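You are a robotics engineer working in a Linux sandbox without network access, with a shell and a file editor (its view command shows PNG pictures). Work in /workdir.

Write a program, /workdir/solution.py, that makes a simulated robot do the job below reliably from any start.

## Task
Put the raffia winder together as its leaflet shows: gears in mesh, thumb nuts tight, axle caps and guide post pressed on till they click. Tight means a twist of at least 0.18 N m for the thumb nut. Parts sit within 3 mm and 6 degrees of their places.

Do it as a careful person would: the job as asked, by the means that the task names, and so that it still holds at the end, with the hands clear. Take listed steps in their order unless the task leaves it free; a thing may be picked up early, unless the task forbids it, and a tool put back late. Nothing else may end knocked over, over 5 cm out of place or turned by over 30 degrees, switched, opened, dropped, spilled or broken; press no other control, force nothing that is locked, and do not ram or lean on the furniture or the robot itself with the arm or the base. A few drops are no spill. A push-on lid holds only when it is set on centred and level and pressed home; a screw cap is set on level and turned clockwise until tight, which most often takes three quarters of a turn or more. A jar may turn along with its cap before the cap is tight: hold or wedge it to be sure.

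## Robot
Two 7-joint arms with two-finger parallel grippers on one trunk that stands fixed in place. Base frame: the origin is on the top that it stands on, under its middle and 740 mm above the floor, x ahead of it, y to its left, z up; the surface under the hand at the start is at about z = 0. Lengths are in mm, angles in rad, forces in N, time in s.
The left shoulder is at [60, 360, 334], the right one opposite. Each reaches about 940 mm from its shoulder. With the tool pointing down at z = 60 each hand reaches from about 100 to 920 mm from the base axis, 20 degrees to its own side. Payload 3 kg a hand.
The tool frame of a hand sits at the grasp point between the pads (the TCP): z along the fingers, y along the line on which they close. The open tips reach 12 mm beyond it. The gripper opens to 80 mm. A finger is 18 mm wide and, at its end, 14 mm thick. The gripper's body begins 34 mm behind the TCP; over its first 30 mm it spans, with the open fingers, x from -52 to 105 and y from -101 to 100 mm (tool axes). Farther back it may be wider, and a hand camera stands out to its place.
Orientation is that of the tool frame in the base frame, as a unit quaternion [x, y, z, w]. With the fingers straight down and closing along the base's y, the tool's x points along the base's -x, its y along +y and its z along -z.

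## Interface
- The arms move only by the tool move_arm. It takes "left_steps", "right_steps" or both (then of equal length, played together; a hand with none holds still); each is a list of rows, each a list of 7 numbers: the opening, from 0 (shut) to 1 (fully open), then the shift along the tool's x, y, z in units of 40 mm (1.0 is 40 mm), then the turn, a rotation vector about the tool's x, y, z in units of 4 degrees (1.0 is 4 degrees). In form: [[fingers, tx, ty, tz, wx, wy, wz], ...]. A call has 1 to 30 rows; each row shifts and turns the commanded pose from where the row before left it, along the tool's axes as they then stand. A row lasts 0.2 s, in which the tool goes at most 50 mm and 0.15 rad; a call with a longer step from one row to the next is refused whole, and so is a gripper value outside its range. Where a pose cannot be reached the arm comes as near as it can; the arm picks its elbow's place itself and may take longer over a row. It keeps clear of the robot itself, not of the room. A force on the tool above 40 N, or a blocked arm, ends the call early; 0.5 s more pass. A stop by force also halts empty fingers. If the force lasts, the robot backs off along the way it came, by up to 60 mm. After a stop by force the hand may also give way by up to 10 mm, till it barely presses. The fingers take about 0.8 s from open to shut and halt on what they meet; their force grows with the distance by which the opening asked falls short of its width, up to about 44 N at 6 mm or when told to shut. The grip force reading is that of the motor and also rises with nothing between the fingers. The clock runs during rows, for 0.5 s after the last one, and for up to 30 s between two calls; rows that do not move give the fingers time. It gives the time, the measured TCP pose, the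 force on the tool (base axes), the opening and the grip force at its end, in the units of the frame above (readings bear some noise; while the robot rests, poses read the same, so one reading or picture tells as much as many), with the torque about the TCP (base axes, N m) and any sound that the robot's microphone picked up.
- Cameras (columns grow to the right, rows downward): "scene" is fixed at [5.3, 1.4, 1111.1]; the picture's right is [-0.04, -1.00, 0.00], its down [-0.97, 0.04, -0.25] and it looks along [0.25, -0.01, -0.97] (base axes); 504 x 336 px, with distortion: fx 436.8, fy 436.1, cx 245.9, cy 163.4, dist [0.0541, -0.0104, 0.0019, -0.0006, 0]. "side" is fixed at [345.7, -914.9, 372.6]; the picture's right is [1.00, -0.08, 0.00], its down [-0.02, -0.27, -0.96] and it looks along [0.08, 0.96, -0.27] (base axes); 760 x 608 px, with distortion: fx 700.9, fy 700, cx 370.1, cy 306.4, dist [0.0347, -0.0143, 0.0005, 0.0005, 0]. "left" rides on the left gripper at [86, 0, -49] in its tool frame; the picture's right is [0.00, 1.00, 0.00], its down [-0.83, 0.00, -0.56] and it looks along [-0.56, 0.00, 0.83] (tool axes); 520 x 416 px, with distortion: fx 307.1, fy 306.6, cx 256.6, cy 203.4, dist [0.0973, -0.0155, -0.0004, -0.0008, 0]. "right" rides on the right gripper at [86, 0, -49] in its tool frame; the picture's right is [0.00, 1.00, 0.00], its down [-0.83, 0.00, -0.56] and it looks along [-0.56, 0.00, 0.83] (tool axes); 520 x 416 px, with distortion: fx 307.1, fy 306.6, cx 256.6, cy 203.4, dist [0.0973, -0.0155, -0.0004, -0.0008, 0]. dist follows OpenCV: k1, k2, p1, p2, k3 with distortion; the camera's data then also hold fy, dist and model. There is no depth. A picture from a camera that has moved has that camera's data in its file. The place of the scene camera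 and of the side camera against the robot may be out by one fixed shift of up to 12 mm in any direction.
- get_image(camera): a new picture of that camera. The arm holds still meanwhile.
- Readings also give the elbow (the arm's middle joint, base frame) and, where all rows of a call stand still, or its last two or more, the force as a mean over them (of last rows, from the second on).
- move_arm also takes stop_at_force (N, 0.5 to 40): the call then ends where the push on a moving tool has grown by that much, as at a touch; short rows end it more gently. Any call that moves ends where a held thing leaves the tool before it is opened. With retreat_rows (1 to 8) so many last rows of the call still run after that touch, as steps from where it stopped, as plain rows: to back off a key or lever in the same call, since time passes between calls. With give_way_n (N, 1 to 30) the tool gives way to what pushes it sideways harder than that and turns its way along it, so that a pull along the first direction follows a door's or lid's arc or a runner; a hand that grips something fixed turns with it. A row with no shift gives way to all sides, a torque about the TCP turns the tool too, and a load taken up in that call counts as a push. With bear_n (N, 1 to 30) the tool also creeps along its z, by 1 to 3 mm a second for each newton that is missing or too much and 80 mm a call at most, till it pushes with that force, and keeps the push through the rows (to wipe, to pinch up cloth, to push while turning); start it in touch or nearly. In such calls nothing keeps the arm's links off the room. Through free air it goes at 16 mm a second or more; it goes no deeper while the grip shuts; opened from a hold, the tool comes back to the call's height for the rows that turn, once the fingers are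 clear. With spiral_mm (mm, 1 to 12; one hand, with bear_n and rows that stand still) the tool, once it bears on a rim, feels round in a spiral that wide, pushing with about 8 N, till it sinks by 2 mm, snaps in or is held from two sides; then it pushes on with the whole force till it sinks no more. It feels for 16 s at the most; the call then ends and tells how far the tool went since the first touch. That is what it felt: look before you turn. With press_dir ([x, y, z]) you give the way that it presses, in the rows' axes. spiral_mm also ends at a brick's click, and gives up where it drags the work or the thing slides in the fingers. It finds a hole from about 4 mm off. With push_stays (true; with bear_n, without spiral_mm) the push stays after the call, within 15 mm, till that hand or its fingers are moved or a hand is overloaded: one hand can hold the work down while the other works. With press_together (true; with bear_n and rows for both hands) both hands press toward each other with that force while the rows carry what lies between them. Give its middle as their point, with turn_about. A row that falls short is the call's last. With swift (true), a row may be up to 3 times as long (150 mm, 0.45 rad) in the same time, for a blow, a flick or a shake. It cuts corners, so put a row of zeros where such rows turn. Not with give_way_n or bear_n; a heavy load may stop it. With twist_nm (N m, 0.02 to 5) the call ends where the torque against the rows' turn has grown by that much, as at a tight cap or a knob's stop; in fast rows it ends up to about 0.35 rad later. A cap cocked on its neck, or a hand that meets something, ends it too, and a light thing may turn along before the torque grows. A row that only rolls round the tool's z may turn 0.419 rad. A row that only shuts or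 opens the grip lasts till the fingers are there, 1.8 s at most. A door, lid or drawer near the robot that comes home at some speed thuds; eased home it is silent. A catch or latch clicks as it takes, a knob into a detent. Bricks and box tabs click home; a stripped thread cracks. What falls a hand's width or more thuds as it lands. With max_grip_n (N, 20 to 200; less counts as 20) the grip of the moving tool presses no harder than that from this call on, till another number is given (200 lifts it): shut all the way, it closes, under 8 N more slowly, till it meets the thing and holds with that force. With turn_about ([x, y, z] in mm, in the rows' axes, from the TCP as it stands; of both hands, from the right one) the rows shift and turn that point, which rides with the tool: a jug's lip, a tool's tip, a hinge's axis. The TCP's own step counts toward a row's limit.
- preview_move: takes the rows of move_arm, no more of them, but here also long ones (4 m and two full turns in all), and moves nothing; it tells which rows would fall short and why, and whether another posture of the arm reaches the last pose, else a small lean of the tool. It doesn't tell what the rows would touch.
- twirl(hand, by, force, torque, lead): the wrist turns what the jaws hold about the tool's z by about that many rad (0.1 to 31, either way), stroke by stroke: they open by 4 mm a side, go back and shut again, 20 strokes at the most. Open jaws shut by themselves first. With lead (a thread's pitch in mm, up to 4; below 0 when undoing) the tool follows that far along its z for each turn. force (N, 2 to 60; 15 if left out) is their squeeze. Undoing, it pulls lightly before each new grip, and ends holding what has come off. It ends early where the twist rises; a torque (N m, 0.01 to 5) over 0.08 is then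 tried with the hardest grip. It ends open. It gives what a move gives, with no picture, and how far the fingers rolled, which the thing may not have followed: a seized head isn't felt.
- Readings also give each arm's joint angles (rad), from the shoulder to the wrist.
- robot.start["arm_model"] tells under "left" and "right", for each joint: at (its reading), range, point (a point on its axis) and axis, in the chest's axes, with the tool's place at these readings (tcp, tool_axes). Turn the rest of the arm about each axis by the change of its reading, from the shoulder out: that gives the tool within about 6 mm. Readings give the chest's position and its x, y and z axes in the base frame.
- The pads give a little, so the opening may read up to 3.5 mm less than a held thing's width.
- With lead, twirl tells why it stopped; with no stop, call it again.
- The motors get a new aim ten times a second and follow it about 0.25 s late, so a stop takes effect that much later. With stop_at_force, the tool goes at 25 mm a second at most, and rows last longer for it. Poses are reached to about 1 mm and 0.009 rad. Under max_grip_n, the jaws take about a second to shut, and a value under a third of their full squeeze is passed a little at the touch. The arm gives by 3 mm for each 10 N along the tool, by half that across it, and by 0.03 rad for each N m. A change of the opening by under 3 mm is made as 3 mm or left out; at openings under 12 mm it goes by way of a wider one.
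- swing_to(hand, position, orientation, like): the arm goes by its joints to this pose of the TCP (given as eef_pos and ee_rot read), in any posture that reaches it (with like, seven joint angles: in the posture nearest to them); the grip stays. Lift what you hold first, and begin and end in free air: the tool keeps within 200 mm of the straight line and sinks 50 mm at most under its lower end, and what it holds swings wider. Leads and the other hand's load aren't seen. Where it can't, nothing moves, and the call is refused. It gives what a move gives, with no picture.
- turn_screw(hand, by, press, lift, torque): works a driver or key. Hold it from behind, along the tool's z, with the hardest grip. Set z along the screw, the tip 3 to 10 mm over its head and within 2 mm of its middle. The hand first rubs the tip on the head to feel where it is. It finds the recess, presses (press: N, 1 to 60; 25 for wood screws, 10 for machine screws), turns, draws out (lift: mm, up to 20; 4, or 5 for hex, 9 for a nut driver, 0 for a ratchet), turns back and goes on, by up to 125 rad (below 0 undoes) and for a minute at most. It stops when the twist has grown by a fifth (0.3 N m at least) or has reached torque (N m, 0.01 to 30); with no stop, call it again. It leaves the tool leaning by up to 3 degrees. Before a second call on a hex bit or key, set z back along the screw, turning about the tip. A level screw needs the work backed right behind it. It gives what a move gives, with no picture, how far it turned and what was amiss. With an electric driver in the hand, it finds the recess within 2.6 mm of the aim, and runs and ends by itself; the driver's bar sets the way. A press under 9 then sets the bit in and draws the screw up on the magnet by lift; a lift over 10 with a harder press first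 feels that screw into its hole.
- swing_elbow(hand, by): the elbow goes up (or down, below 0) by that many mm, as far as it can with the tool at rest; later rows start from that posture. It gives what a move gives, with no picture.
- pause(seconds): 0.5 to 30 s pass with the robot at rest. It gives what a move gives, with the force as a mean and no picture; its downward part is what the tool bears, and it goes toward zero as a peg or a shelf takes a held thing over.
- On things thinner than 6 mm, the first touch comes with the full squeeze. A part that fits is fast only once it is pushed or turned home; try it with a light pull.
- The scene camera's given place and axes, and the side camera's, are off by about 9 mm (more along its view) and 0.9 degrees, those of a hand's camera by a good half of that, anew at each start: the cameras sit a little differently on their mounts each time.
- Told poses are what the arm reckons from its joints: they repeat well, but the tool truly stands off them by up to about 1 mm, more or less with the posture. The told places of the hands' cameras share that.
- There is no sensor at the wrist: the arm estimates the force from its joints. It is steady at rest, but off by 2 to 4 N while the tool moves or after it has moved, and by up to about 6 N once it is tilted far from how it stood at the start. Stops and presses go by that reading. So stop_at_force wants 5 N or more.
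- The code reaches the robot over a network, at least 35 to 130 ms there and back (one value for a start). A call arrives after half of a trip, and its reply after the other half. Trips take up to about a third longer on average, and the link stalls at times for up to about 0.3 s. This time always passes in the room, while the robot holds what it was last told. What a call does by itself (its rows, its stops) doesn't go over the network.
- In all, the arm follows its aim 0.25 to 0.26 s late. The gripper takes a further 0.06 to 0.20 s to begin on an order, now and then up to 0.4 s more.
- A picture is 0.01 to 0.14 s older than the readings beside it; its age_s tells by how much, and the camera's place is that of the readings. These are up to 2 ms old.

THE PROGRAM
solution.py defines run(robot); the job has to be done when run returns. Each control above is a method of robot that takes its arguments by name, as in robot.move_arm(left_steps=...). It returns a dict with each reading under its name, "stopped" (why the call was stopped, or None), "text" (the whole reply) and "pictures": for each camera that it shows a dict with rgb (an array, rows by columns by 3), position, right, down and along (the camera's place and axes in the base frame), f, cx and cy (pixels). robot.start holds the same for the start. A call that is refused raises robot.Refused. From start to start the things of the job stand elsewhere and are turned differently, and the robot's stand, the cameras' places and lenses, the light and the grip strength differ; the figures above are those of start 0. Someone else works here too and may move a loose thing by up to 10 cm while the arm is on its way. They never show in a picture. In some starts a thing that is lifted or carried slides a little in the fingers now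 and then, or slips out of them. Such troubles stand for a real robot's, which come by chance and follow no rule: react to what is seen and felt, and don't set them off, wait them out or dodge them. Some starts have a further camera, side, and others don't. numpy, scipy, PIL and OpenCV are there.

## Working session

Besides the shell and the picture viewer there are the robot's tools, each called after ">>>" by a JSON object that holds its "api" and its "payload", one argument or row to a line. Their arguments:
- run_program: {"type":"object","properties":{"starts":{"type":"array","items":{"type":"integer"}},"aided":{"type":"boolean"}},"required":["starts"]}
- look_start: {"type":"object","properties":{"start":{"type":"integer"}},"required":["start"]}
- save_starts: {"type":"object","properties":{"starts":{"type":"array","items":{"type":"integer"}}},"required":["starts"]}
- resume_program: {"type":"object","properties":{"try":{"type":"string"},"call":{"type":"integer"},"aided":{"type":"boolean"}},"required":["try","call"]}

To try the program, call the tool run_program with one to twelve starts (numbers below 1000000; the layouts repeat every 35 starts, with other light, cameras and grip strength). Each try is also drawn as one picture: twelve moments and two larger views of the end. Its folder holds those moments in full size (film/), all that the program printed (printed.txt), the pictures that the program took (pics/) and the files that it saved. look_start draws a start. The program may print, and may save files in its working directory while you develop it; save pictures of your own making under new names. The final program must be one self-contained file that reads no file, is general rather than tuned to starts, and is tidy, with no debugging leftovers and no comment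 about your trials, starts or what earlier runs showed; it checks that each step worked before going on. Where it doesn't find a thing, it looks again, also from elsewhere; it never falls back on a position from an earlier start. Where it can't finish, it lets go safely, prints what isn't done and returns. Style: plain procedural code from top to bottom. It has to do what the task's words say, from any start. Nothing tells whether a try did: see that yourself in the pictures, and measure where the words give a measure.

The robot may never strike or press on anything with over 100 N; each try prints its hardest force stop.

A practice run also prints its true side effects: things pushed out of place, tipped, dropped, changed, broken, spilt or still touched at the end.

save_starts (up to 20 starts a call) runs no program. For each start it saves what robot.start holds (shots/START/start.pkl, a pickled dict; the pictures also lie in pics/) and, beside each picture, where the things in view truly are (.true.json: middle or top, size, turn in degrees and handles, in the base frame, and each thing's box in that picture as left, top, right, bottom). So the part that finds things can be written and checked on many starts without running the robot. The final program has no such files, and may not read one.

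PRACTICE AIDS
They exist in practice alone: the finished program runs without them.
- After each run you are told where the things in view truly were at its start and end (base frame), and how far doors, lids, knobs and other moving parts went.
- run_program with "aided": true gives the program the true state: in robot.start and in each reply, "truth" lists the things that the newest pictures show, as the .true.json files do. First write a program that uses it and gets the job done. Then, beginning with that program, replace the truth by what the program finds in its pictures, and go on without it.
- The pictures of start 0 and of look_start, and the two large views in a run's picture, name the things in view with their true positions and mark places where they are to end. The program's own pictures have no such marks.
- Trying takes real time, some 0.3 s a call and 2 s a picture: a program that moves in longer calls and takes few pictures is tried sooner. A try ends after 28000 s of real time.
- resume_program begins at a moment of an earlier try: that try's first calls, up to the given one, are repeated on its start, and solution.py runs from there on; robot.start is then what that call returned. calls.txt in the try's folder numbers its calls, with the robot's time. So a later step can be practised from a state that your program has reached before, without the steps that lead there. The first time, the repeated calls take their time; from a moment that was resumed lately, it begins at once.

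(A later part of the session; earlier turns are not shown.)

```bash
cd /workdir; cat src/f_parts*
```

```text
# ------------------------------------------------------------------------------- handling one part

def feasible(options):
    """The options whose cost, which comes first in each, is finite, the cheapest first."""
    return sorted((option for option in options if option[0] < np.inf), key=lambda option: option[0])


def standing(part):
    return lean_of(part['kind'], part['pose']) < 10 or part['kind'] == 'guard'


def holds_of(part):
    """The widths at which a part can be gripped, and where the fingertips go. A fallen one is held by its body."""
    kind, pose = part['kind'], part['pose']
    if standing(part):
        return [(SHAPES[kind]['hold'][0], pose[0] + SHAPES[kind]['hold'][1] * UP)]
    _, _, bottom, top, radius = solids(kind)[0]
    holds, lowest = [], max(bottom_of(kind, pose), 0) + 1.7
    for along, half in POST_HOLDS if kind == 'post' else [((bottom + top) / 2, radius)]:
        middle = placed(pose, [0, 0, along])
        holds.append((2 * half, middle - UP * min(8, middle[2] - lowest)))
    return holds


def hold_at(part, tool):
    return min(holds_of(part), key=lambda hold: np.linalg.norm((hold[1] - tool[0])[:2]))


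def load_of(part, tool):
    """A part as the fingers hold it from this pose: its grip, how far they shift it, and how wide they open."""
    position, axes = compose(inverse(tool), part['pose'])
    width, tips = hold_at(part, tool)
    shift = local(tool, tips)[1]
    return dict(kind=part['kind'], grip=(position - [0, shift, 0], axes), width=width, shift=abs(shift),
                opening=min(width + 12 + 2 * abs(shift), 80), standing=standing(part))


def guard_grips(pose):
    """Tool poses across the guard, with costs. Near the leaflet they are off its middle and rolled away."""
    pose = shifted(pose, UP * max(0, -pose[0][2]))
    lifting = mesh((5, 2.5, 0, -1), (0, 4), (0, 4, 8), range(-42, 43, 7), (90, -90))
    sliding = mesh([-0.5], (4, 8), [14], (-100, -42, -28, 28, 42, 100), (90, -90))
    for depth, roll, off, along, yaw in np.vstack([lifting, sliding]):
        sunk = depth + (22 + off / 2) * np.sin(np.radians(roll))
        tool = compose(pose, ([-off, along, TIPS - sunk], turn(y=-roll) @ tool_axes(yaw)))
        if lowest_corner(tool, hand_boxes(min(56 + 2 * off, 80))) > 0.5:
            firmness = abs(along) / 50 if off > ONLY_SLID else (along / 40) ** 2 + (5 - depth) ** 2 / 6
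            yield tool, firmness + roll / 4 + off / 8


def grips_of(part, tilts):
    """Tool poses from which a part can be gripped, with costs. A fallen one needs scope for tilting the tool."""
    kind, pose = part['kind'], part['pose']
    if kind == 'guard':
        yield from guard_grips(pose)
        return
    axis, stances = pose[1][:, 2], [(tilt, 0) for tilt in tilts] + [(0, -4), (0, 4), (tilts[-1], 4)]
    yaws = range(0, 360, 15) if abs(axis[2]) > 0.98 else np.degrees(np.arctan2(axis[1], axis[0])) + np.array([0, 180])
    for (_, tips), (tilt, off), yaw in itertools.product(holds_of(part), stances, yaws):
        axes, middle = tool_axes(yaw, tilt), np.array([off - 5 * np.sin(np.radians(tilt)), 0, 8])
        lowest = min(axes[2] @ ([x, 0, TIPS] - middle) for x in (-9, 9))
        left = min(lean_of(kind, (tips, tool_axes(0, end) @ axes.T @ pose[1])) for end in (-28, 55))
        cost = (tilt / 22) ** 2 if standing(part) else (left - max(lean_of(kind, pose) - 85, 0)) / 5
        yield (tips - lowest * UP - axes @ middle, axes), cost + abs(off) / 4


def backed_off(tool, distance=60):
    return shifted(tool, distance * unit(UP - tool[1][:, 2]))


def tool_at(seat, grip, lowest=0):
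    """The tool's pose for a part on its seat, or above that if the tool may go no lower."""
    tool = compose(seat, inverse(grip))
    return shifted(tool, UP * max(0, lowest - tool[0][2]))


def hover(seat, grip, job):
    """The tool's pose for a part that hangs above its seat, clear of the pin."""
    return compose(shifted(seat, UP * (job['tip'] + 14 - seat[0][2])), inverse(grip))


def seat_options(hand, load, job, cloud, known):
    """The job's seats that a load reaches, with their costs, the cheapest first."""
    options, opening = [], min(load['width'] + 8, 80)
    for seat in job['seats']:
        tool = tool_at(seat, load['grip'], job['lowest'])
        key = hand, *np.round(tool[0]), *np.round(tool[1].flat, 2)
        if key not in known:
            above = hover(seat, load['grip'], job)
            target, eye = local(state['kit'][hand], placed(above, [[0, 0, 0], CAMERA_PLACE]))
            known[key] = pose_cost(hand, tool, opening, cloud) + strain(hand, above) / 4
            known[key] += 2 * behind_shape('base', target[None], eye, 8)[0]
            known[key] += sum(pose_cost(hand, (tool[0], turn(z=swing) @ tool[1]), opening + 4, cloud) / 4
                              for swing in job.get('swing', ()))
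        options.append((known[key], seat))
    return feasible(options)


def tried(means, pose):
    """Whether a hand's grip, or a push, has been tried before from about this pose."""
    return any(means == other and np.linalg.norm(pose[0] - before[0]) < 12
               and np.linalg.norm(turn_vector(before[1].T @ pose[1])) < 7 for other, before in state['no good'])


def grip_options(part, tilts, without=()):
    """The hands and tool poses that can take a part, with their costs, the cheapest first."""
    cloud, options = cloud_of(all_things(*without)), []
    for (tool, cost), hand in itertools.product(grips_of(part, tilts), HANDS):
        if not tried(hand, tool) and strain(hand, backed_off(tool)) < np.inf:
            options.append((cost + pose_cost(hand, tool, load_of(part, tool)['opening'], cloud), hand, tool))
    return feasible(options)


def direct_plan(part, job, without=()):
    """The cost, hand and tool pose of the best grip that takes a part straight to its seat."""
    cloud, known, best = cloud_of(all_things(part, *without)), {}, (np.inf, None, None)
    tilts = job['tilts'] if standing(part) else ALL_TILTS
    for cost, hand, tool in grip_options(part, tilts, without) if standing(part) or part['kind'] == 'post' else ():
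        cost += 0.4 * state['parked'][hand]
        if cost < best[0]:
            seats = seat_options(hand, load_of(part, tool), job, cloud, known)
            if seats and cost + seats[0][0] < best[0]:
                best = cost + seats[0][0], hand, tool
    return best


def look_closely(part, view, tool):
    """Measures a part anew from nearby; gives the tool pose that follows it, or None if it lies otherwise."""
    kind, before, tips = part['kind'], part['pose'], hold_at(part, tool)[1]
    take_in(view)
    if kind not in LOOSE:
        others, free = all_things(part), kind in state['fallen'] and abs(bottom_of(kind, before)) > 0.3
        pose, _ = search_pose([view], kind, before, mesh(range(-4, 5), range(-4, 5), [0]), range(-2, 3), others)
        part['pose'], match = fit_pose([view], kind, pose, np.array([2, 2, 0.2 + free, free, free, 1]), others)
        if match < 0.2:
            forget(part)
            note_fall(kind, before[0])
    agreement = before[1][:, 2] @ part['pose'][1][:, 2]
    if all(other is not part for other in state['loose']) or (
            abs(agreement) if kind in EITHER_WAY_UP else agreement) < np.cos(np.radians(6)):
        return None
    if kind == 'guard':
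        return compose(part['pose'], compose(inverse(before), tool))
    return shifted(tool, hold_at(part, tool)[1] - tips)


def note_miss(part, hand, tool):
    """Notes a grip that has failed. A doubtful part that cannot be gripped is taken for something else."""
    state['no good'].append((hand, tool))
    part['misses'] = part.get('misses', 0) + 1
    if part['misses'] >= 3 and part['kind'] in LOOSE and part['score'] < SURE + 0.1:
        forget(part)
        state['fixed'].append(part)


def pick_up(part, hand, planned):
    """Looks at a part from nearby, grips it and lifts it; tells whether it is in the hand.

    A part that the fingers have to shift far is only slid to where the next grip can be a firm one.
    """
    load = load_of(part, planned)
    park(other_hand(hand), planned[0])
    if not travel(hand, backed_off(planned), load['opening']):
        state['no good'].append((hand, planned))
        return False
    tool = look_closely(part, look(hand), planned)
    if not tool or np.linalg.norm(tool[0] - planned[0]) > 3 and pose_cost(
            hand, tool, load['opening'], cloud_of(all_things())) == np.inf:
        return False
    touched = move(hand, [backed_off(tool, 40), tool], step=5, rest=1, stop_at_force=10)['stopped']
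    if np.linalg.norm(tool_pose(hand)[0] - tool[0]) < (2.5 if touched else 5):
        set_opening(hand, 0, max_grip_n=20 if part['kind'] in SOFT or load['shift'] > ONLY_SLID else 200)
    if not -5 < grip_width(hand) - load['width'] < 2:
        note_miss(part, hand, tool)
    elif load['shift'] > ONLY_SLID:
        part['pose'] = shifted(part['pose'], (compose(tool, load['grip'])[0] - part['pose'][0]) * [1, 1, 0])
    else:
        forget(part)
        state['load'][hand] = load_of(part, tool_pose(hand))
    if not state['load'][hand]:
        set_opening(hand, min(load['opening'], load['width'] + 12))
        move(hand, [backed_off(tool)], step=20)
        return False
    points, where = cloud_of(all_things())[0], (part['kind'], part['pose'])
    above = points[beside(*where, points) < 3, 2].max(initial=0) - bottom_of(*where)
    move(hand, [shifted(tool, UP * (above + 15)) if above > 30 else backed_off(tool)], step=20)
    return True


def check_grip(hand, view):
    """Looks how the held part sits, and whether it has slid or swung in the fingers; gives its outline's match."""
    load, tool = state['load'][hand], view['tool']
    kind, frame = load['kind'], turn(z=to_polar(hand, tool)[[0, 3]].sum())
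    yaws = np.arange(-12, 12.1, 1.5) if 'teeth' in SHAPES[kind] else [0]
    along, spin = 3 if kind == 'guard' else 0.8, 3 * ('period' in SHAPES[kind])
    shifts = mesh(np.linspace(-along, along, 9), [0], [0]) @ frame.T
    pose, _ = search_pose([view], kind, compose(tool, load['grip']), shifts, yaws)
    kept = fit_pose([view], kind, pose, np.array([along, 0.1, 0.3, 0, 0.1, spin]), frame=frame)
    swings = [compose((np.array([0, 0, 6]), turn(y=swing)), shifted(compose(inverse(tool), pose), [0, 0, -6]))
              for swing in np.arange(-10, 10.1, 2)]
    shifts = mesh(range(-3, 4), [0], np.arange(-9, 1.1, 0.5)) @ frame.T
    slid = max((search_pose([view], kind, compose(tool, grip), shifts) for grip in swings), key=lambda found: found[1])
    slid = fit_pose([view], kind, slid[0], np.array([1, 0.1, 1, 0.5, 2, spin]), frame=frame)
    pose, match = slid if load['standing'] and slid[1] > kept[1] + 0.12 else kept
    if match > 0.25:
        load['grip'] = compose(inverse(tool), pose)
    return match


def let_go(hand):
    """Opens the fingers; gives the part as it is left."""
    load = state['load'][hand]
    part = dict(kind=load['kind'], pose=compose(tool_pose(hand), load['grip']), score=1, eye=tool_pose(hand)[0])
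    state['load'][hand] = None
    set_opening(hand, min(load['width'] + 8, 80))
    return part


def rise(hand, clear_of):
    """Lifts the fingers well above the given height."""
    tool = tool_pose(hand)
    move(hand, [shifted(tool, UP * max(45, clear_of + 30 - tool[0][2]))], step=20, rest=1)


def spot_job(load, spot, cloud):
    """The job of leaving a part on a place of the table, turned any way that leaves room round it.

    A fallen part is tilted toward upright with the tool, as far as the hand clears the table with a small drop.
    The post, which cannot stand, is laid flat.
    """
    kind, options = load['kind'], []
    for axes in [tool_axes(0, tilt) @ load['grip'][1] for tilt in END_TILTS]:
        seat = resting(kind, spot, axes)
        drop = max(0, 3.5 - lowest_corner(tool_at(seat, load['grip']), hand_boxes(0)))
        options.append((abs(lean_of(kind, seat) - 90 * (kind == 'post')) + drop ** 2 / 8, axes, drop))
    _, axes, drop = (0, np.eye(3), 0) if load['standing'] else min(options, key=lambda option: option[0])
    seats = [shifted(resting(kind, spot, turn(z=yaw) @ axes), drop * UP) for yaw in range(0, 360, 15)]
    return dict(seats=[seat for seat in seats if beside(kind, seat, cloud[0]).min() > 20], spot=spot, lowest=0,
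                tip=16 + seats[0][0][2])


def best_spots(part, hand, load, toward, cost_after):
    """The cost of leaving a part on the free place that best suits what is to come, and the best few such jobs."""
    cloud = cloud_of(all_things(part))
    spots = mesh(range(120, 561, 20), range(-500, 501, 20), [0])
    room = cdist(spots[:, :2], cloud[0][:, :2]).min(1) + 1
    cramped = (70 / room) ** 2 * (1 if load['standing'] else 4)
    detour = cdist(spots, [part['pose'][0], toward]).sum(1) / 250
    options = []
    for i in np.argsort(detour + cramped):
        if len(options) < 12 and room[i] > 40 and on_free_table(spots[i]) and all(
                np.linalg.norm(spots[i] - job['spot']) > 55 for _, job in options):
            job = spot_job(load, spots[i], cloud)
            for cost, seat in seat_options(hand, load, job, cloud, {})[:1]:
                pose = seat if part['kind'] == 'post' else upright(spots[i], yaw_of(seat[1]))
                cost += cost_after(dict(part, pose=pose))
                options.append((cost + detour[i] / 2 + cramped[i] / 2 * (not load['standing']), job))
    options.sort(key=lambda option: option[0])
    return options[0][0] if options else np.inf, [job for _, job in options[:4]]


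def set_down(hand, jobs):
    """Leaves the held part on the first free place that it gets to, or else right below; tells which it was."""
    load, cloud = state['load'][hand], cloud_of(all_things())
    options = ((seat, job) for job in jobs for _, seat in seat_options(hand, load, job, cloud, {})[:2])
    seat = next((seat for seat, job in options if travel(hand, hover(seat, load['grip'], job))), None)
    if seat and load['standing']:
        check_grip(hand, look(hand))
    tool = tool_pose(hand)
    lowest = tool_at(seat, load['grip'])[0][2] - 2 if seat else TIPS
    move(hand, [shifted(tool, UP * (lowest - tool[0][2]))], step=4, stop_at_force=7)
    part = let_go(hand)
    if seat and load['standing'] and lean_of(load['kind'], part['pose']) < 15:
        state['loose'].append(dict(part, pose=upright(part['pose'][0] * [1, 1, 0], yaw_of(part['pose'][1]))))
    else:
        note_fall(load['kind'], tool[0])
    rise(hand, part['pose'][0][2] + height_of(load['kind']))
    return bool(seat)


def aside_plan(part, toward, cost_after):
    """The cost, hand, tool pose and jobs of the best way to stand a part elsewhere on the table."""
    options, best = grip_options(part, ALL_TILTS), (np.inf, None, None, None)
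    for hand in HANDS:
        for cost, _, tool in [option for option in options if option[1] == hand][:1 if standing(part) else 3]:
            if cost + 3 < best[0]:
                spot_cost, jobs = best_spots(part, hand, load_of(part, tool), toward, cost_after)
                best = min(best, (cost + spot_cost, hand, tool, jobs), key=lambda plan: plan[0])
    return best


def clear_away(part, place):
    """The plan that takes a part well away from a place."""
    return aside_plan(part, part['pose'][0], lambda left: (90 / (beside(left['kind'], left['pose'], place) + 1)) ** 4)


def next_move(kind, job):
    """The part to pick up next for a job, the hand, its pose, and the jobs of setting it down on the way, if any.

    A part that lies on the work comes first. One that no grip takes straight to its seat goes by way of the
    table, and one that is hemmed in is freed. If none is to be seen, it may lie under the guard.
    The guard is rather pushed along its rests than taken from them by a poor plan.
    """
    parts = [part for part in loose(kind) if bottom_of(kind, part['pose']) > 8] or loose(kind)
    on_rests = any(np.linalg.norm(local(state['kit']['right'], part['pose'][0]) - GUARD_REST) < 6 for part in parts)
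    plans = [(*direct_plan(part, job), None, part) for part in parts]
    plans.append((POOR_PLAN if kind == 'guard' and on_rests else np.inf, None, None, None, None))
    for part in parts:
        if min(plan[0] for plan in plans) > GOOD_PLAN:
            plan = aside_plan(part, job['seats'][0][0], lambda left: direct_plan(left, job, [part])[0])
            plans.append((*plan, part))
    for part, other in itertools.product(parts, state['loose']):
        if min(plan[0] for plan in plans) > 2 * GOOD_PLAN and other is not part and other['kind'] != 'post' and \
                beside(other['kind'], other['pose'], part['pose'][0]) < 110:
            grips = [option[0] for option in grip_options(part, ALL_TILTS, [other])]
            grips += [1.5 * GOOD_PLAN] * bool(beside(kind, part['pose'], other['pose'][0]) < 35)
            if grips:
                cost, *plan = clear_away(other, part['pose'][0])
                plans.append((cost + min(grips) + (3 if standing(part) else 12), *plan, other))
    for guard in [guard for guard in loose('guard') if guard['pose'][0][2] > 8 and not parts]:
        state['last seen'][kind] = guard['pose'][0] * [1, 1, 0]
        plans.append((*clear_away(guard, guard['pose'][0]), guard))
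    _, hand, tool, aside, part = min(plans, key=lambda plan: plan[0])
    return part if hand else None, hand, tool, aside


def blocked(part, points, shift):
    """Whether firm things are in the way of these points of a fallen part."""
    firm = cloud_of(state['fixed'] + state['fitted'])[0]
    firm = firm[np.abs(firm[:, 2] - bottom_of(part['kind'], part['pose']) - 14) < 12]
    room = [cdist((points + share * shift)[:, :2], firm[:, :2]).min() for share in np.linspace(0, 1, 40)]
    return min(room) < min(holds_of(part)[0][0] / 2 - 4, room[0] - 2)


def pushes_of(part):
    """Where to push a part, which way and how far: off the leaflet, lengthwise to where it can be gripped, or round."""
    kind, pose, kit = part['kind'], part['pose'], state['kit']['right']
    middle, half, width = middle_of(kind, pose), half_length(kind, pose), holds_of(part)[0][0]
    own, (outward, along_base, _) = unit(half * [1, 1, 0]), kit[1].T
    too_far, parallel = local(kit, middle)[0] - GUARD_CLEAR, bool(abs(own @ along_base) > 0.96)
    for along in (0, 20, -20, 35, -35) if kind == 'guard' and parallel and too_far > 6 else ():
        yield middle + along * own + outward * width / 2 - UP * min(4, middle[2] - 2.5), -outward, too_far
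    ways = [own] + [along_base * np.sign(own @ along_base)] * parallel
    for distance, sign, way in itertools.product(range(30, 271, 30), (1, -1), ways):
        shift = sign * (distance - 20) * way
        if not blocked(part, middle + np.outer([-1, 0, 1], half), shift) and grip_options(
                dict(part, pose=shifted(pose, shift)), ALL_TILTS, state['loose']):
            for aside in (0, 6, -6):
                yield middle - sign * half + aside * np.cross(UP, way), sign * way, distance
    for distance, along, sign in itertools.product((30, 17), (0.9, -0.9, 0.5, -0.5), (1, -1)):
        way, point = sign * np.cross(UP, own), middle + along * half
        if not blocked(part, point[None], (distance - 11) * way):
            yield point - way * width / 2, way, distance


def shove(part):
    """Pushes the guard or a fallen part out of a narrow place with the shut fingers; tells whether they got at it."""
    cloud, stances = cloud_of(all_things(part)), mesh(range(0, 360, 90), (0, -7, -14, -22, 25, 45), (12, 4))
    for point, way, distance in pushes_of(part) if part['kind'] == 'guard' or not standing(part) else ():
        heading, options = np.degrees(np.arctan2(way[1], way[0])), []
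        if tried('push', upright(point, heading)):
            continue
        for hand, (yaw, tilt, gap) in itertools.product(HANDS, stances):
            axes = tool_axes(heading + yaw, tilt)
            tips = mesh((-9, 9), (-15, 15), [TIPS]) @ axes.T
            start = point - way * (gap + (tips @ way).max()) - UP * (1.2 + tips[:, 2].min()), axes
            poses = [shifted(start, along * way) for along in np.linspace(0, gap + distance, 12)]
            if pose_cost(hand, start, 0, cloud) < np.inf:
                options.append((sum(pose_cost(hand, tool, 0, cloud) for tool in poses) + abs(tilt) - gap, hand, poses))
        for _, hand, poses in feasible(options)[:2]:
            park(other_hand(hand), point)
            if travel(hand, backed_off(poses[0]), 0):
                if not move(hand, poses[:1], step=5, rest=1, stop_at_force=10)['stopped']:
                    move(hand, poses[-1:], step=5, stop_at_force=12)
                state['no good'].append(('push', upright(point, heading)))
                forget(part)
                note_fall(part['kind'], part['pose'][0] + tool_pose(hand)[0] - poses[0][0])
                move(hand, [backed_off(tool_pose(hand))], step=20)
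                return True
    return False


def fetch(kind, job):
    """Gets a part into a hand, in a grip that suits its seat; gives the hand."""
    searched, pushes = False, 0
    for _ in range(30):
        while state['to find']:
            searched = state['to find'] == {kind}
            search_for([state['to find'].pop()])
        if not searched and not any(part['score'] > SURE for part in loose(kind)):
            search_for([kind])
        part, hand, tool, aside = next_move(kind, job)
        searched = bool(part) and part['kind'] != kind
        if not part and not loose(kind) and kind not in state['elusive']:
            state['elusive'].add(kind)
            note_fall(kind, state['last seen'].get(kind, job['seats'][0][0]))
        elif not part:
            pushes += 1
            if pushes > 6 or not any(shove(part) for part in loose(kind)):
                raise Trouble(f'the {kind} cannot be gripped' if loose(kind) else f'no {kind} is to be seen')
        elif pick_up(part, hand, tool):
            if not aside:
                return hand
            if not set_down(hand, aside):
                state['no good'].append((hand, tool))
            searched = False
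    raise Trouble(f'the {kind} does not stay in the fingers')
```

```bash
cd /workdir; cat src/g_steps*
```

```text
# ------------------------------------------------------------------------------ fitting the parts

def job_for(place, height, yaws=range(0, 360, 15), along=None, **more):
    """Where a part is to sit: on the pin at this place of the base, its underside at this height."""
    top = PINS[place][1] if place in PINS else 18
    seats = [compose(state['kit']['right'], upright([0, along or place, height], yaw)) for yaw in yaws]
    return dict(seats=seats, tip=top, entry=top, lowest=top - PALM_ROOM, slack=3, tilts=(0, 12, 25)) | more


def seat_for(hand, seat):
    """A seat as the given hand finds it."""
    return compose(state['kit'][hand], compose(inverse(state['kit']['right']), seat))


def has_sagged(hand):
    """Whether the held part has slid so far that the fingers are on a thinner piece of it."""
    return grip_width(hand) < state['load'][hand]['width'] - 6


def bring_over(hand, job):
    """Takes the held part to just above its pin and measures part and base there; gives the seat, or None."""
    load = state['load'][hand]
    for _, seat in seat_options(hand, load, job, cloud_of(all_things()), {})[:5]:
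        seat = seat_for(hand, seat)
        if not has_sagged(hand) and travel(hand, hover(seat, load['grip'], job)):
            view = look(hand)
            check_grip(hand, view)
            held = dict(kind=load['kind'], pose=compose(view['tool'], load['grip']))
            kit, _ = fit_pose([view], 'base', state['kit'][hand], np.array([0.5, 0.5, 0.2, 0, 0, 0.1]),
                              state['fitted'] + state['loose'] + [held])
            return compose(kit, compose(inverse(state['kit'][hand]), seat))
    return None


def underside(hand):
    return placed(tool_pose(hand), state['load'][hand]['grip'][0])[2]


def lower(hand, seat, job):
    """Feels the held part down its pin, circling on the tip and turning on teeth or a square.

    Tells whether to let go: the part is down, or it is on the pin and can be neither steered nor lifted off.
    """
    grip, twists, spirals = state['load'][hand]['grip'], list(job.get('twists', ())), [2.5, 4]
    above = compose(shifted(seat, UP * (job['entry'] + 4 - seat[0][2])), inverse(grip))
    move(hand, [hover(seat, grip, job)], step=12)
    if not move(hand, [above], step=5, rest=1, stop_at_force=14)['stopped']:
        settle(hand, above)
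    depth = tool_at(seat, grip, job['lowest'] + 1.5)[0][2]
    while tool_pose(hand)[0][2] > depth + job['slack']:
        tool = tool_pose(hand)
        move(hand, [shifted(tool, UP * (depth - 1.5 - tool[0][2]))], step=3, stop_at_force=14)
        part = compose(tool_pose(hand), grip)
        threaded = part[0][2] < job['entry'] - 4
        if tool_pose(hand)[0][2] < depth + job['slack'] or threaded and has_sagged(hand):
            break
        if threaded and twists:
            lifted = [shifted(part, 3 * UP), (part[0] + 3 * UP, turn(z=twists.pop(0)) @ seat[1])]
            move(hand, [compose(pose, inverse(grip)) for pose in lifted], step=12, rest=1)
        elif spirals:
            move(hand, [], rest=2, bear_n=9, spiral_mm=spirals.pop(0), press_dir=(-UP @ tool[1]).tolist())
        else:
            clear = shifted(tool_pose(hand), UP * (job['tip'] + 25 - underside(hand)))
            return bool(move(hand, [clear], step=5, stop_at_force=25)['stopped'])
    return True


def rolls(opening, *angles):
    """Rows that only roll the tool; positive angles are clockwise from above."""
    return [[opening / 80, 0, 0, 0, 0, 0, angle / 4] for angle in angles]


def screw(hand, seat):
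    """Spins a thumb nut down with a light grip, then turns it with a firm one; tells whether it has got tight.

    It is tight when the twist ends two strokes running.
    """
    end = seat[0] + UP * (TIPS - 2), turn(z=-48) @ tool_pose(hand)[1]
    spin = 3 * (rolls(34, 0, -24, -24, -24, -24) + rolls(22.5, 0, 24, 24, 24, 24))
    regrip = rolls(34, 0, -24, -24, 0, 0, 6, 6, 0) + rolls(0, 0, 0, 0)
    state['opening'][hand], jams = 34, 0

    def play(rows, **options):
        stopped = str(call('move_arm', **{hand + '_steps': rows}, **options)['stopped'] or '')
        empty = grip_width(hand) < 15
        if stopped or options:
            set_opening(hand, 34)
            move(hand, [end])
        return 'empty' if empty else 'tight' if 'torque' in stopped else 'jammed' if stopped else 'free'

    if move(hand, [end], stop_at_force=20)['stopped']:
        return False
    for spins in (8, 1, 1, 1, 1, 1, 1, 2, 2):
        results = [play(spin) for _ in range(spins)]
        for _ in range(2):
            results += [play(regrip), play(rolls(0, *[3] * 8), twist_nm=TIGHT)]
        jams += results.count('jammed')
        if results.count('tight') == 2 or 'empty' in results or jams > 2:
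            break
    return results.count('tight') == 2


def press(hand):
    """Presses the held cap or post on, the second time harder, until it clicks."""
    for force in (22, 34):
        if not state['clicked']:
            move(hand, [shifted(tool_pose(hand), -20 * UP)], step=2, stop_at_force=force)
            move(hand, [], rest=2)


def push_home(hand, top):
    """Presses on the top of a cap or the post with the shut fingertips until it clicks."""
    cloud, now = cloud_of(all_things()), tool_pose(hand)[1]
    above = min(((top + UP * (TIPS + 20), tool_axes(yaw)) for yaw in range(0, 360, 15)), key=lambda pose: (
        pose_cost(hand, shifted(pose, -24 * UP), 0, cloud) + np.linalg.norm(turn_vector(now.T @ pose[1])) / 90))
    state['loose'].append(dict(kind='cap', pose=upright(top - height_of('cap') * UP)))
    arrived = travel(hand, above, 0)
    state['loose'].pop()
    for _ in range(2):
        if arrived and not state['clicked']:
            move(hand, [shifted(above, -42 * UP)], step=4, stop_at_force=39)
            move(hand, [above], step=10, rest=1)
    move(hand, [shifted(tool_pose(hand), 25 * UP)], step=20)
    set_opening(hand, 40)


def on_pin(view, kind, seat, rises):
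    """The pose, so far above its seat, at which a view best shows a part on its pin, and its outline's match."""
    period = SHAPES[kind].get('period', 0)
    yaws = np.arange(0, period, 45 / SHAPES[kind].get('teeth', 6)) if period and kind in LOOSE else [0]
    pose, _ = search_pose([view], kind, seat, mesh([0], [0], rises), yaws, all_things())
    return fit_pose([view], kind, pose, np.array([0.4, 0.4, 0.5, 0, 0, 4 * bool(period)]), all_things())


def on_seat(view, kind, seat):
    """The pose of a part that a view shows on its seat rather than higher up its pin, or None."""
    pose, match = on_pin(view, kind, seat, range(-2, 3))
    higher, higher_match = on_pin(view, kind, seat, range(6, 19))
    return pose if match > 0.25 and (match > higher_match - 0.1 or higher[0][2] < seat[0][2] + 4) else None


def stuck_on_pin(view, kind, seat):
    """Whether a view shows a part that has stayed above its seat; if so, it is listed as one to be picked up."""
    pose, _ = on_pin(view, kind, seat, range(5, 30))
    stuck = score_of(view, kind, pose, all_things()) > DOUBTFUL
    if stuck:
        state['loose'].append(dict(kind=kind, pose=pose, score=1, eye=view['camera'][0]))
        state['to find'].discard(kind)
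    return stuck


def confirm(hand, kind, seat):
    """Looks whether a part sits on its seat, if need be also from elsewhere, and lists it as fitted if so."""
    views = []
    for side in (None, 0, -80):
        view = look(hand) if side is None else view_of(seat[0], 220, side, (0, -12, 12, 28))
        views += [view] * bool(view)
        pose = view and on_seat(view, kind, seat)
        if pose:
            state['fitted'].append(dict(kind=kind, pose=pose))
            return True
    if not any(stuck_on_pin(view, kind, seat) for view in views):
        note_fall(kind, seat[0])
    return False


def put_back(hand):
    """Leaves whatever a hand holds on the nearest free place of the table."""
    load = state['load'][hand]
    if load:
        part = dict(kind=load['kind'], pose=compose(tool_pose(hand), load['grip']))
        set_down(hand, best_spots(part, hand, load, part['pose'][0], lambda left: 0)[1])


def deliver(hand, job):
    """Takes the held part down its pin and lets go; gives where it is, or None if it has had to be put back."""
    for _ in range(2):
        seat = bring_over(hand, job)
        if seat and lower(hand, seat, job):
            if state['load'][hand]['kind'] in PRESSED:
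                press(hand)
            return upright(seat[0], yaw_of(let_go(hand)['pose'][1]))
    put_back(hand)
    return None


def caught_by_pin(hand, load, job):
    """The seat of a part that has been lost near its pin and has dropped down it, or None."""
    kind, seat, opening = load['kind'], seat_for(hand, job['seats'][0]), min(load['width'] + 8, 80)
    away = np.linalg.norm((compose(tool_pose(hand), load['grip'])[0] - seat[0])[:2])
    if away < 8:
        set_opening(hand, opening)
        rise(hand, job['tip'])
    elif away > 120 or not any(travel(hand, hover(option, load['grip'], job), opening)
                               for _, option in seat_options(hand, load, job, cloud_of(all_things()), {})[:5]):
        return None
    view = look(hand)
    pose = on_seat(view, kind, seat)
    if pose and score_of(view, kind, pose, all_things()) > DOUBTFUL - 0.1:
        state['to find'].discard(kind)
        return seat
    stuck_on_pin(view, kind, seat)
    return None


def install(kind, job):
    """One attempt to take a part from the table to its seat; tells whether it sits there."""
    hand = fetch(kind, job)
    state['clicked'], load, seat = False, state['load'][hand], None
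    with contextlib.suppress(Slip):
        seat = deliver(hand, job)
    if not seat and kind in state['to find']:
        seat = caught_by_pin(hand, load, job)
    if not seat:
        return False
    tight = kind != 'nut' or screw(hand, seat)
    rise(hand, max(job['tip'], seat[0][2] + height_of(kind)))
    seat = shifted(seat, -UP * job.get('sinks', 0))
    if kind in PRESSED and not state['clicked']:
        push_home(hand, seat[0] + UP * height_of(kind))
    if not confirm(hand, kind, seat):
        return False
    if not tight or kind in PRESSED and not state['clicked']:
        raise Trouble(f'the {kind} does not ' + ('click' if tight else 'get tight'))
    return True


def fit(kind, job):
    """Fits a part, beginning anew if it jams or is lost on the way."""
    for _ in range(8):
        with contextlib.suppress(Slip):
            if install(kind, job):
                return
    raise Trouble(f'the {kind} does not get to its seat')


def yaw_on_base(kind):
    part = next(part for part in state['fitted'] if part['kind'] == kind)
    return yaw_of(state['kit']['right'][1].T @ part['pose'][1])


def meshing_yaws(kind, neighbour):
    """The yaws at which a gear's gaps take the teeth of the gear before it."""
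    own, other = (360 / SHAPES[gear]['teeth'] for gear in (kind, neighbour))
    phase = (yaw_on_base(neighbour) + 90) / other
    return 90 + (0.5 - phase + np.arange(SHAPES[kind]['teeth'])) * own


def job_of(kind, place):
    if kind in ('bush', 'spool'):
        return job_for(place, 18)
    if kind == 'small gear':
        return job_for(place, 28, [90, -90])
    if kind == 'middle gear':
        return job_for(place, 28, meshing_yaws(kind, 'small gear'), twists=(2.5, -2.5, 5, -5, 7.5, -7.5, 10, -10))
    if kind == 'large gear':
        yaws = [yaw for yaw in meshing_yaws(kind, 'middle gear') if abs(wrap(yaw, 90)) <= 9]
        return job_for(place, 28, yaws, twists=(2, -2, 4, -4, 6, -6, 8, -8))
    if kind == 'pillar':
        return job_for(place, 18, entry=52.5)
    if kind == 'guard':
        return job_for(place, 46, [0], along=-53, entry=52.5, lowest=0)
    if kind == 'nut':
        return job_for(place, 58, tilts=(0,), swing=(-48, 48), slack=1.6, sinks=6)
    if kind == 'wheel':
        return job_for(place, 53.7, [-90 + wrap(yaw_on_base('large gear'), 90)], twists=(2, -2, 4, -4, 6, -6))
    if kind == 'reel':
        return job_for(place, 53.5, entry=126, twists=(12, 24, 36, 48, 60, 72, 84))
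    if kind == 'core':
        return job_for(place, 59, entry=106)
    if kind == 'flange':
        return job_for(place, 107)
    if kind == 'cap':
        return job_for(place, PINS[place][1] - 8, tilts=(0,), lowest=0, sinks=4.5)
    return job_for(place, 4, tilts=(0,), entry=13, sinks=4)


STEPS = [('bush', TALL_AXLE), ('bush', SHORT_AXLE), ('bush', MEDIUM_AXLE), ('small gear', TALL_AXLE),
         ('middle gear', SHORT_AXLE), ('large gear', MEDIUM_AXLE), ('pillar', NEAR_STUD), ('pillar', FAR_STUD),
         ('guard', TALL_AXLE), ('nut', FAR_STUD), ('nut', NEAR_STUD), ('wheel', MEDIUM_AXLE), ('reel', TALL_AXLE),
         ('core', TALL_AXLE), ('flange', TALL_AXLE), ('cap', TALL_AXLE), ('cap', MEDIUM_AXLE), ('spool', WOODEN_PIN),
         ('post', POST_HOLE)]


def begin(robot):
    state.clear()
    state.update({'robot': robot, 'reading': robot.start, 'fitted': [], 'last seen': {}, 'no good': [], 'mount': {},
                  'fix': dict.fromkeys(HANDS, np.zeros(6)), 'opening': dict.fromkeys(HANDS, 80), 'clicked': False,
                  'load': dict.fromkeys(HANDS), 'parked': dict.fromkeys(HANDS, False), 'fallen': set(),
                  'to find': set(), 'elusive': set()})
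    for hand in HANDS:
        state['mount'][hand] = compose(inverse(tool_pose(hand)), make_view(robot.start['pictures'][hand])['told'])


def run(robot):
    begin(robot)
    try:
        survey()
        for kind, place in STEPS:
            fit(kind, job_of(kind, place))
        print('The winder is put together.')
    except (Trouble, robot.Refused) as trouble:
        print(f'Stopped: {trouble}. Not fitted:', ', '.join(kind for kind, _ in STEPS[len(state['fitted']):]))
    for hand, action in itertools.product(HANDS, (put_back, park)):
        try:
            action(hand)
        except (Trouble, robot.Refused) as trouble:
            print(f'While clearing the {hand} hand: {trouble}.')
```

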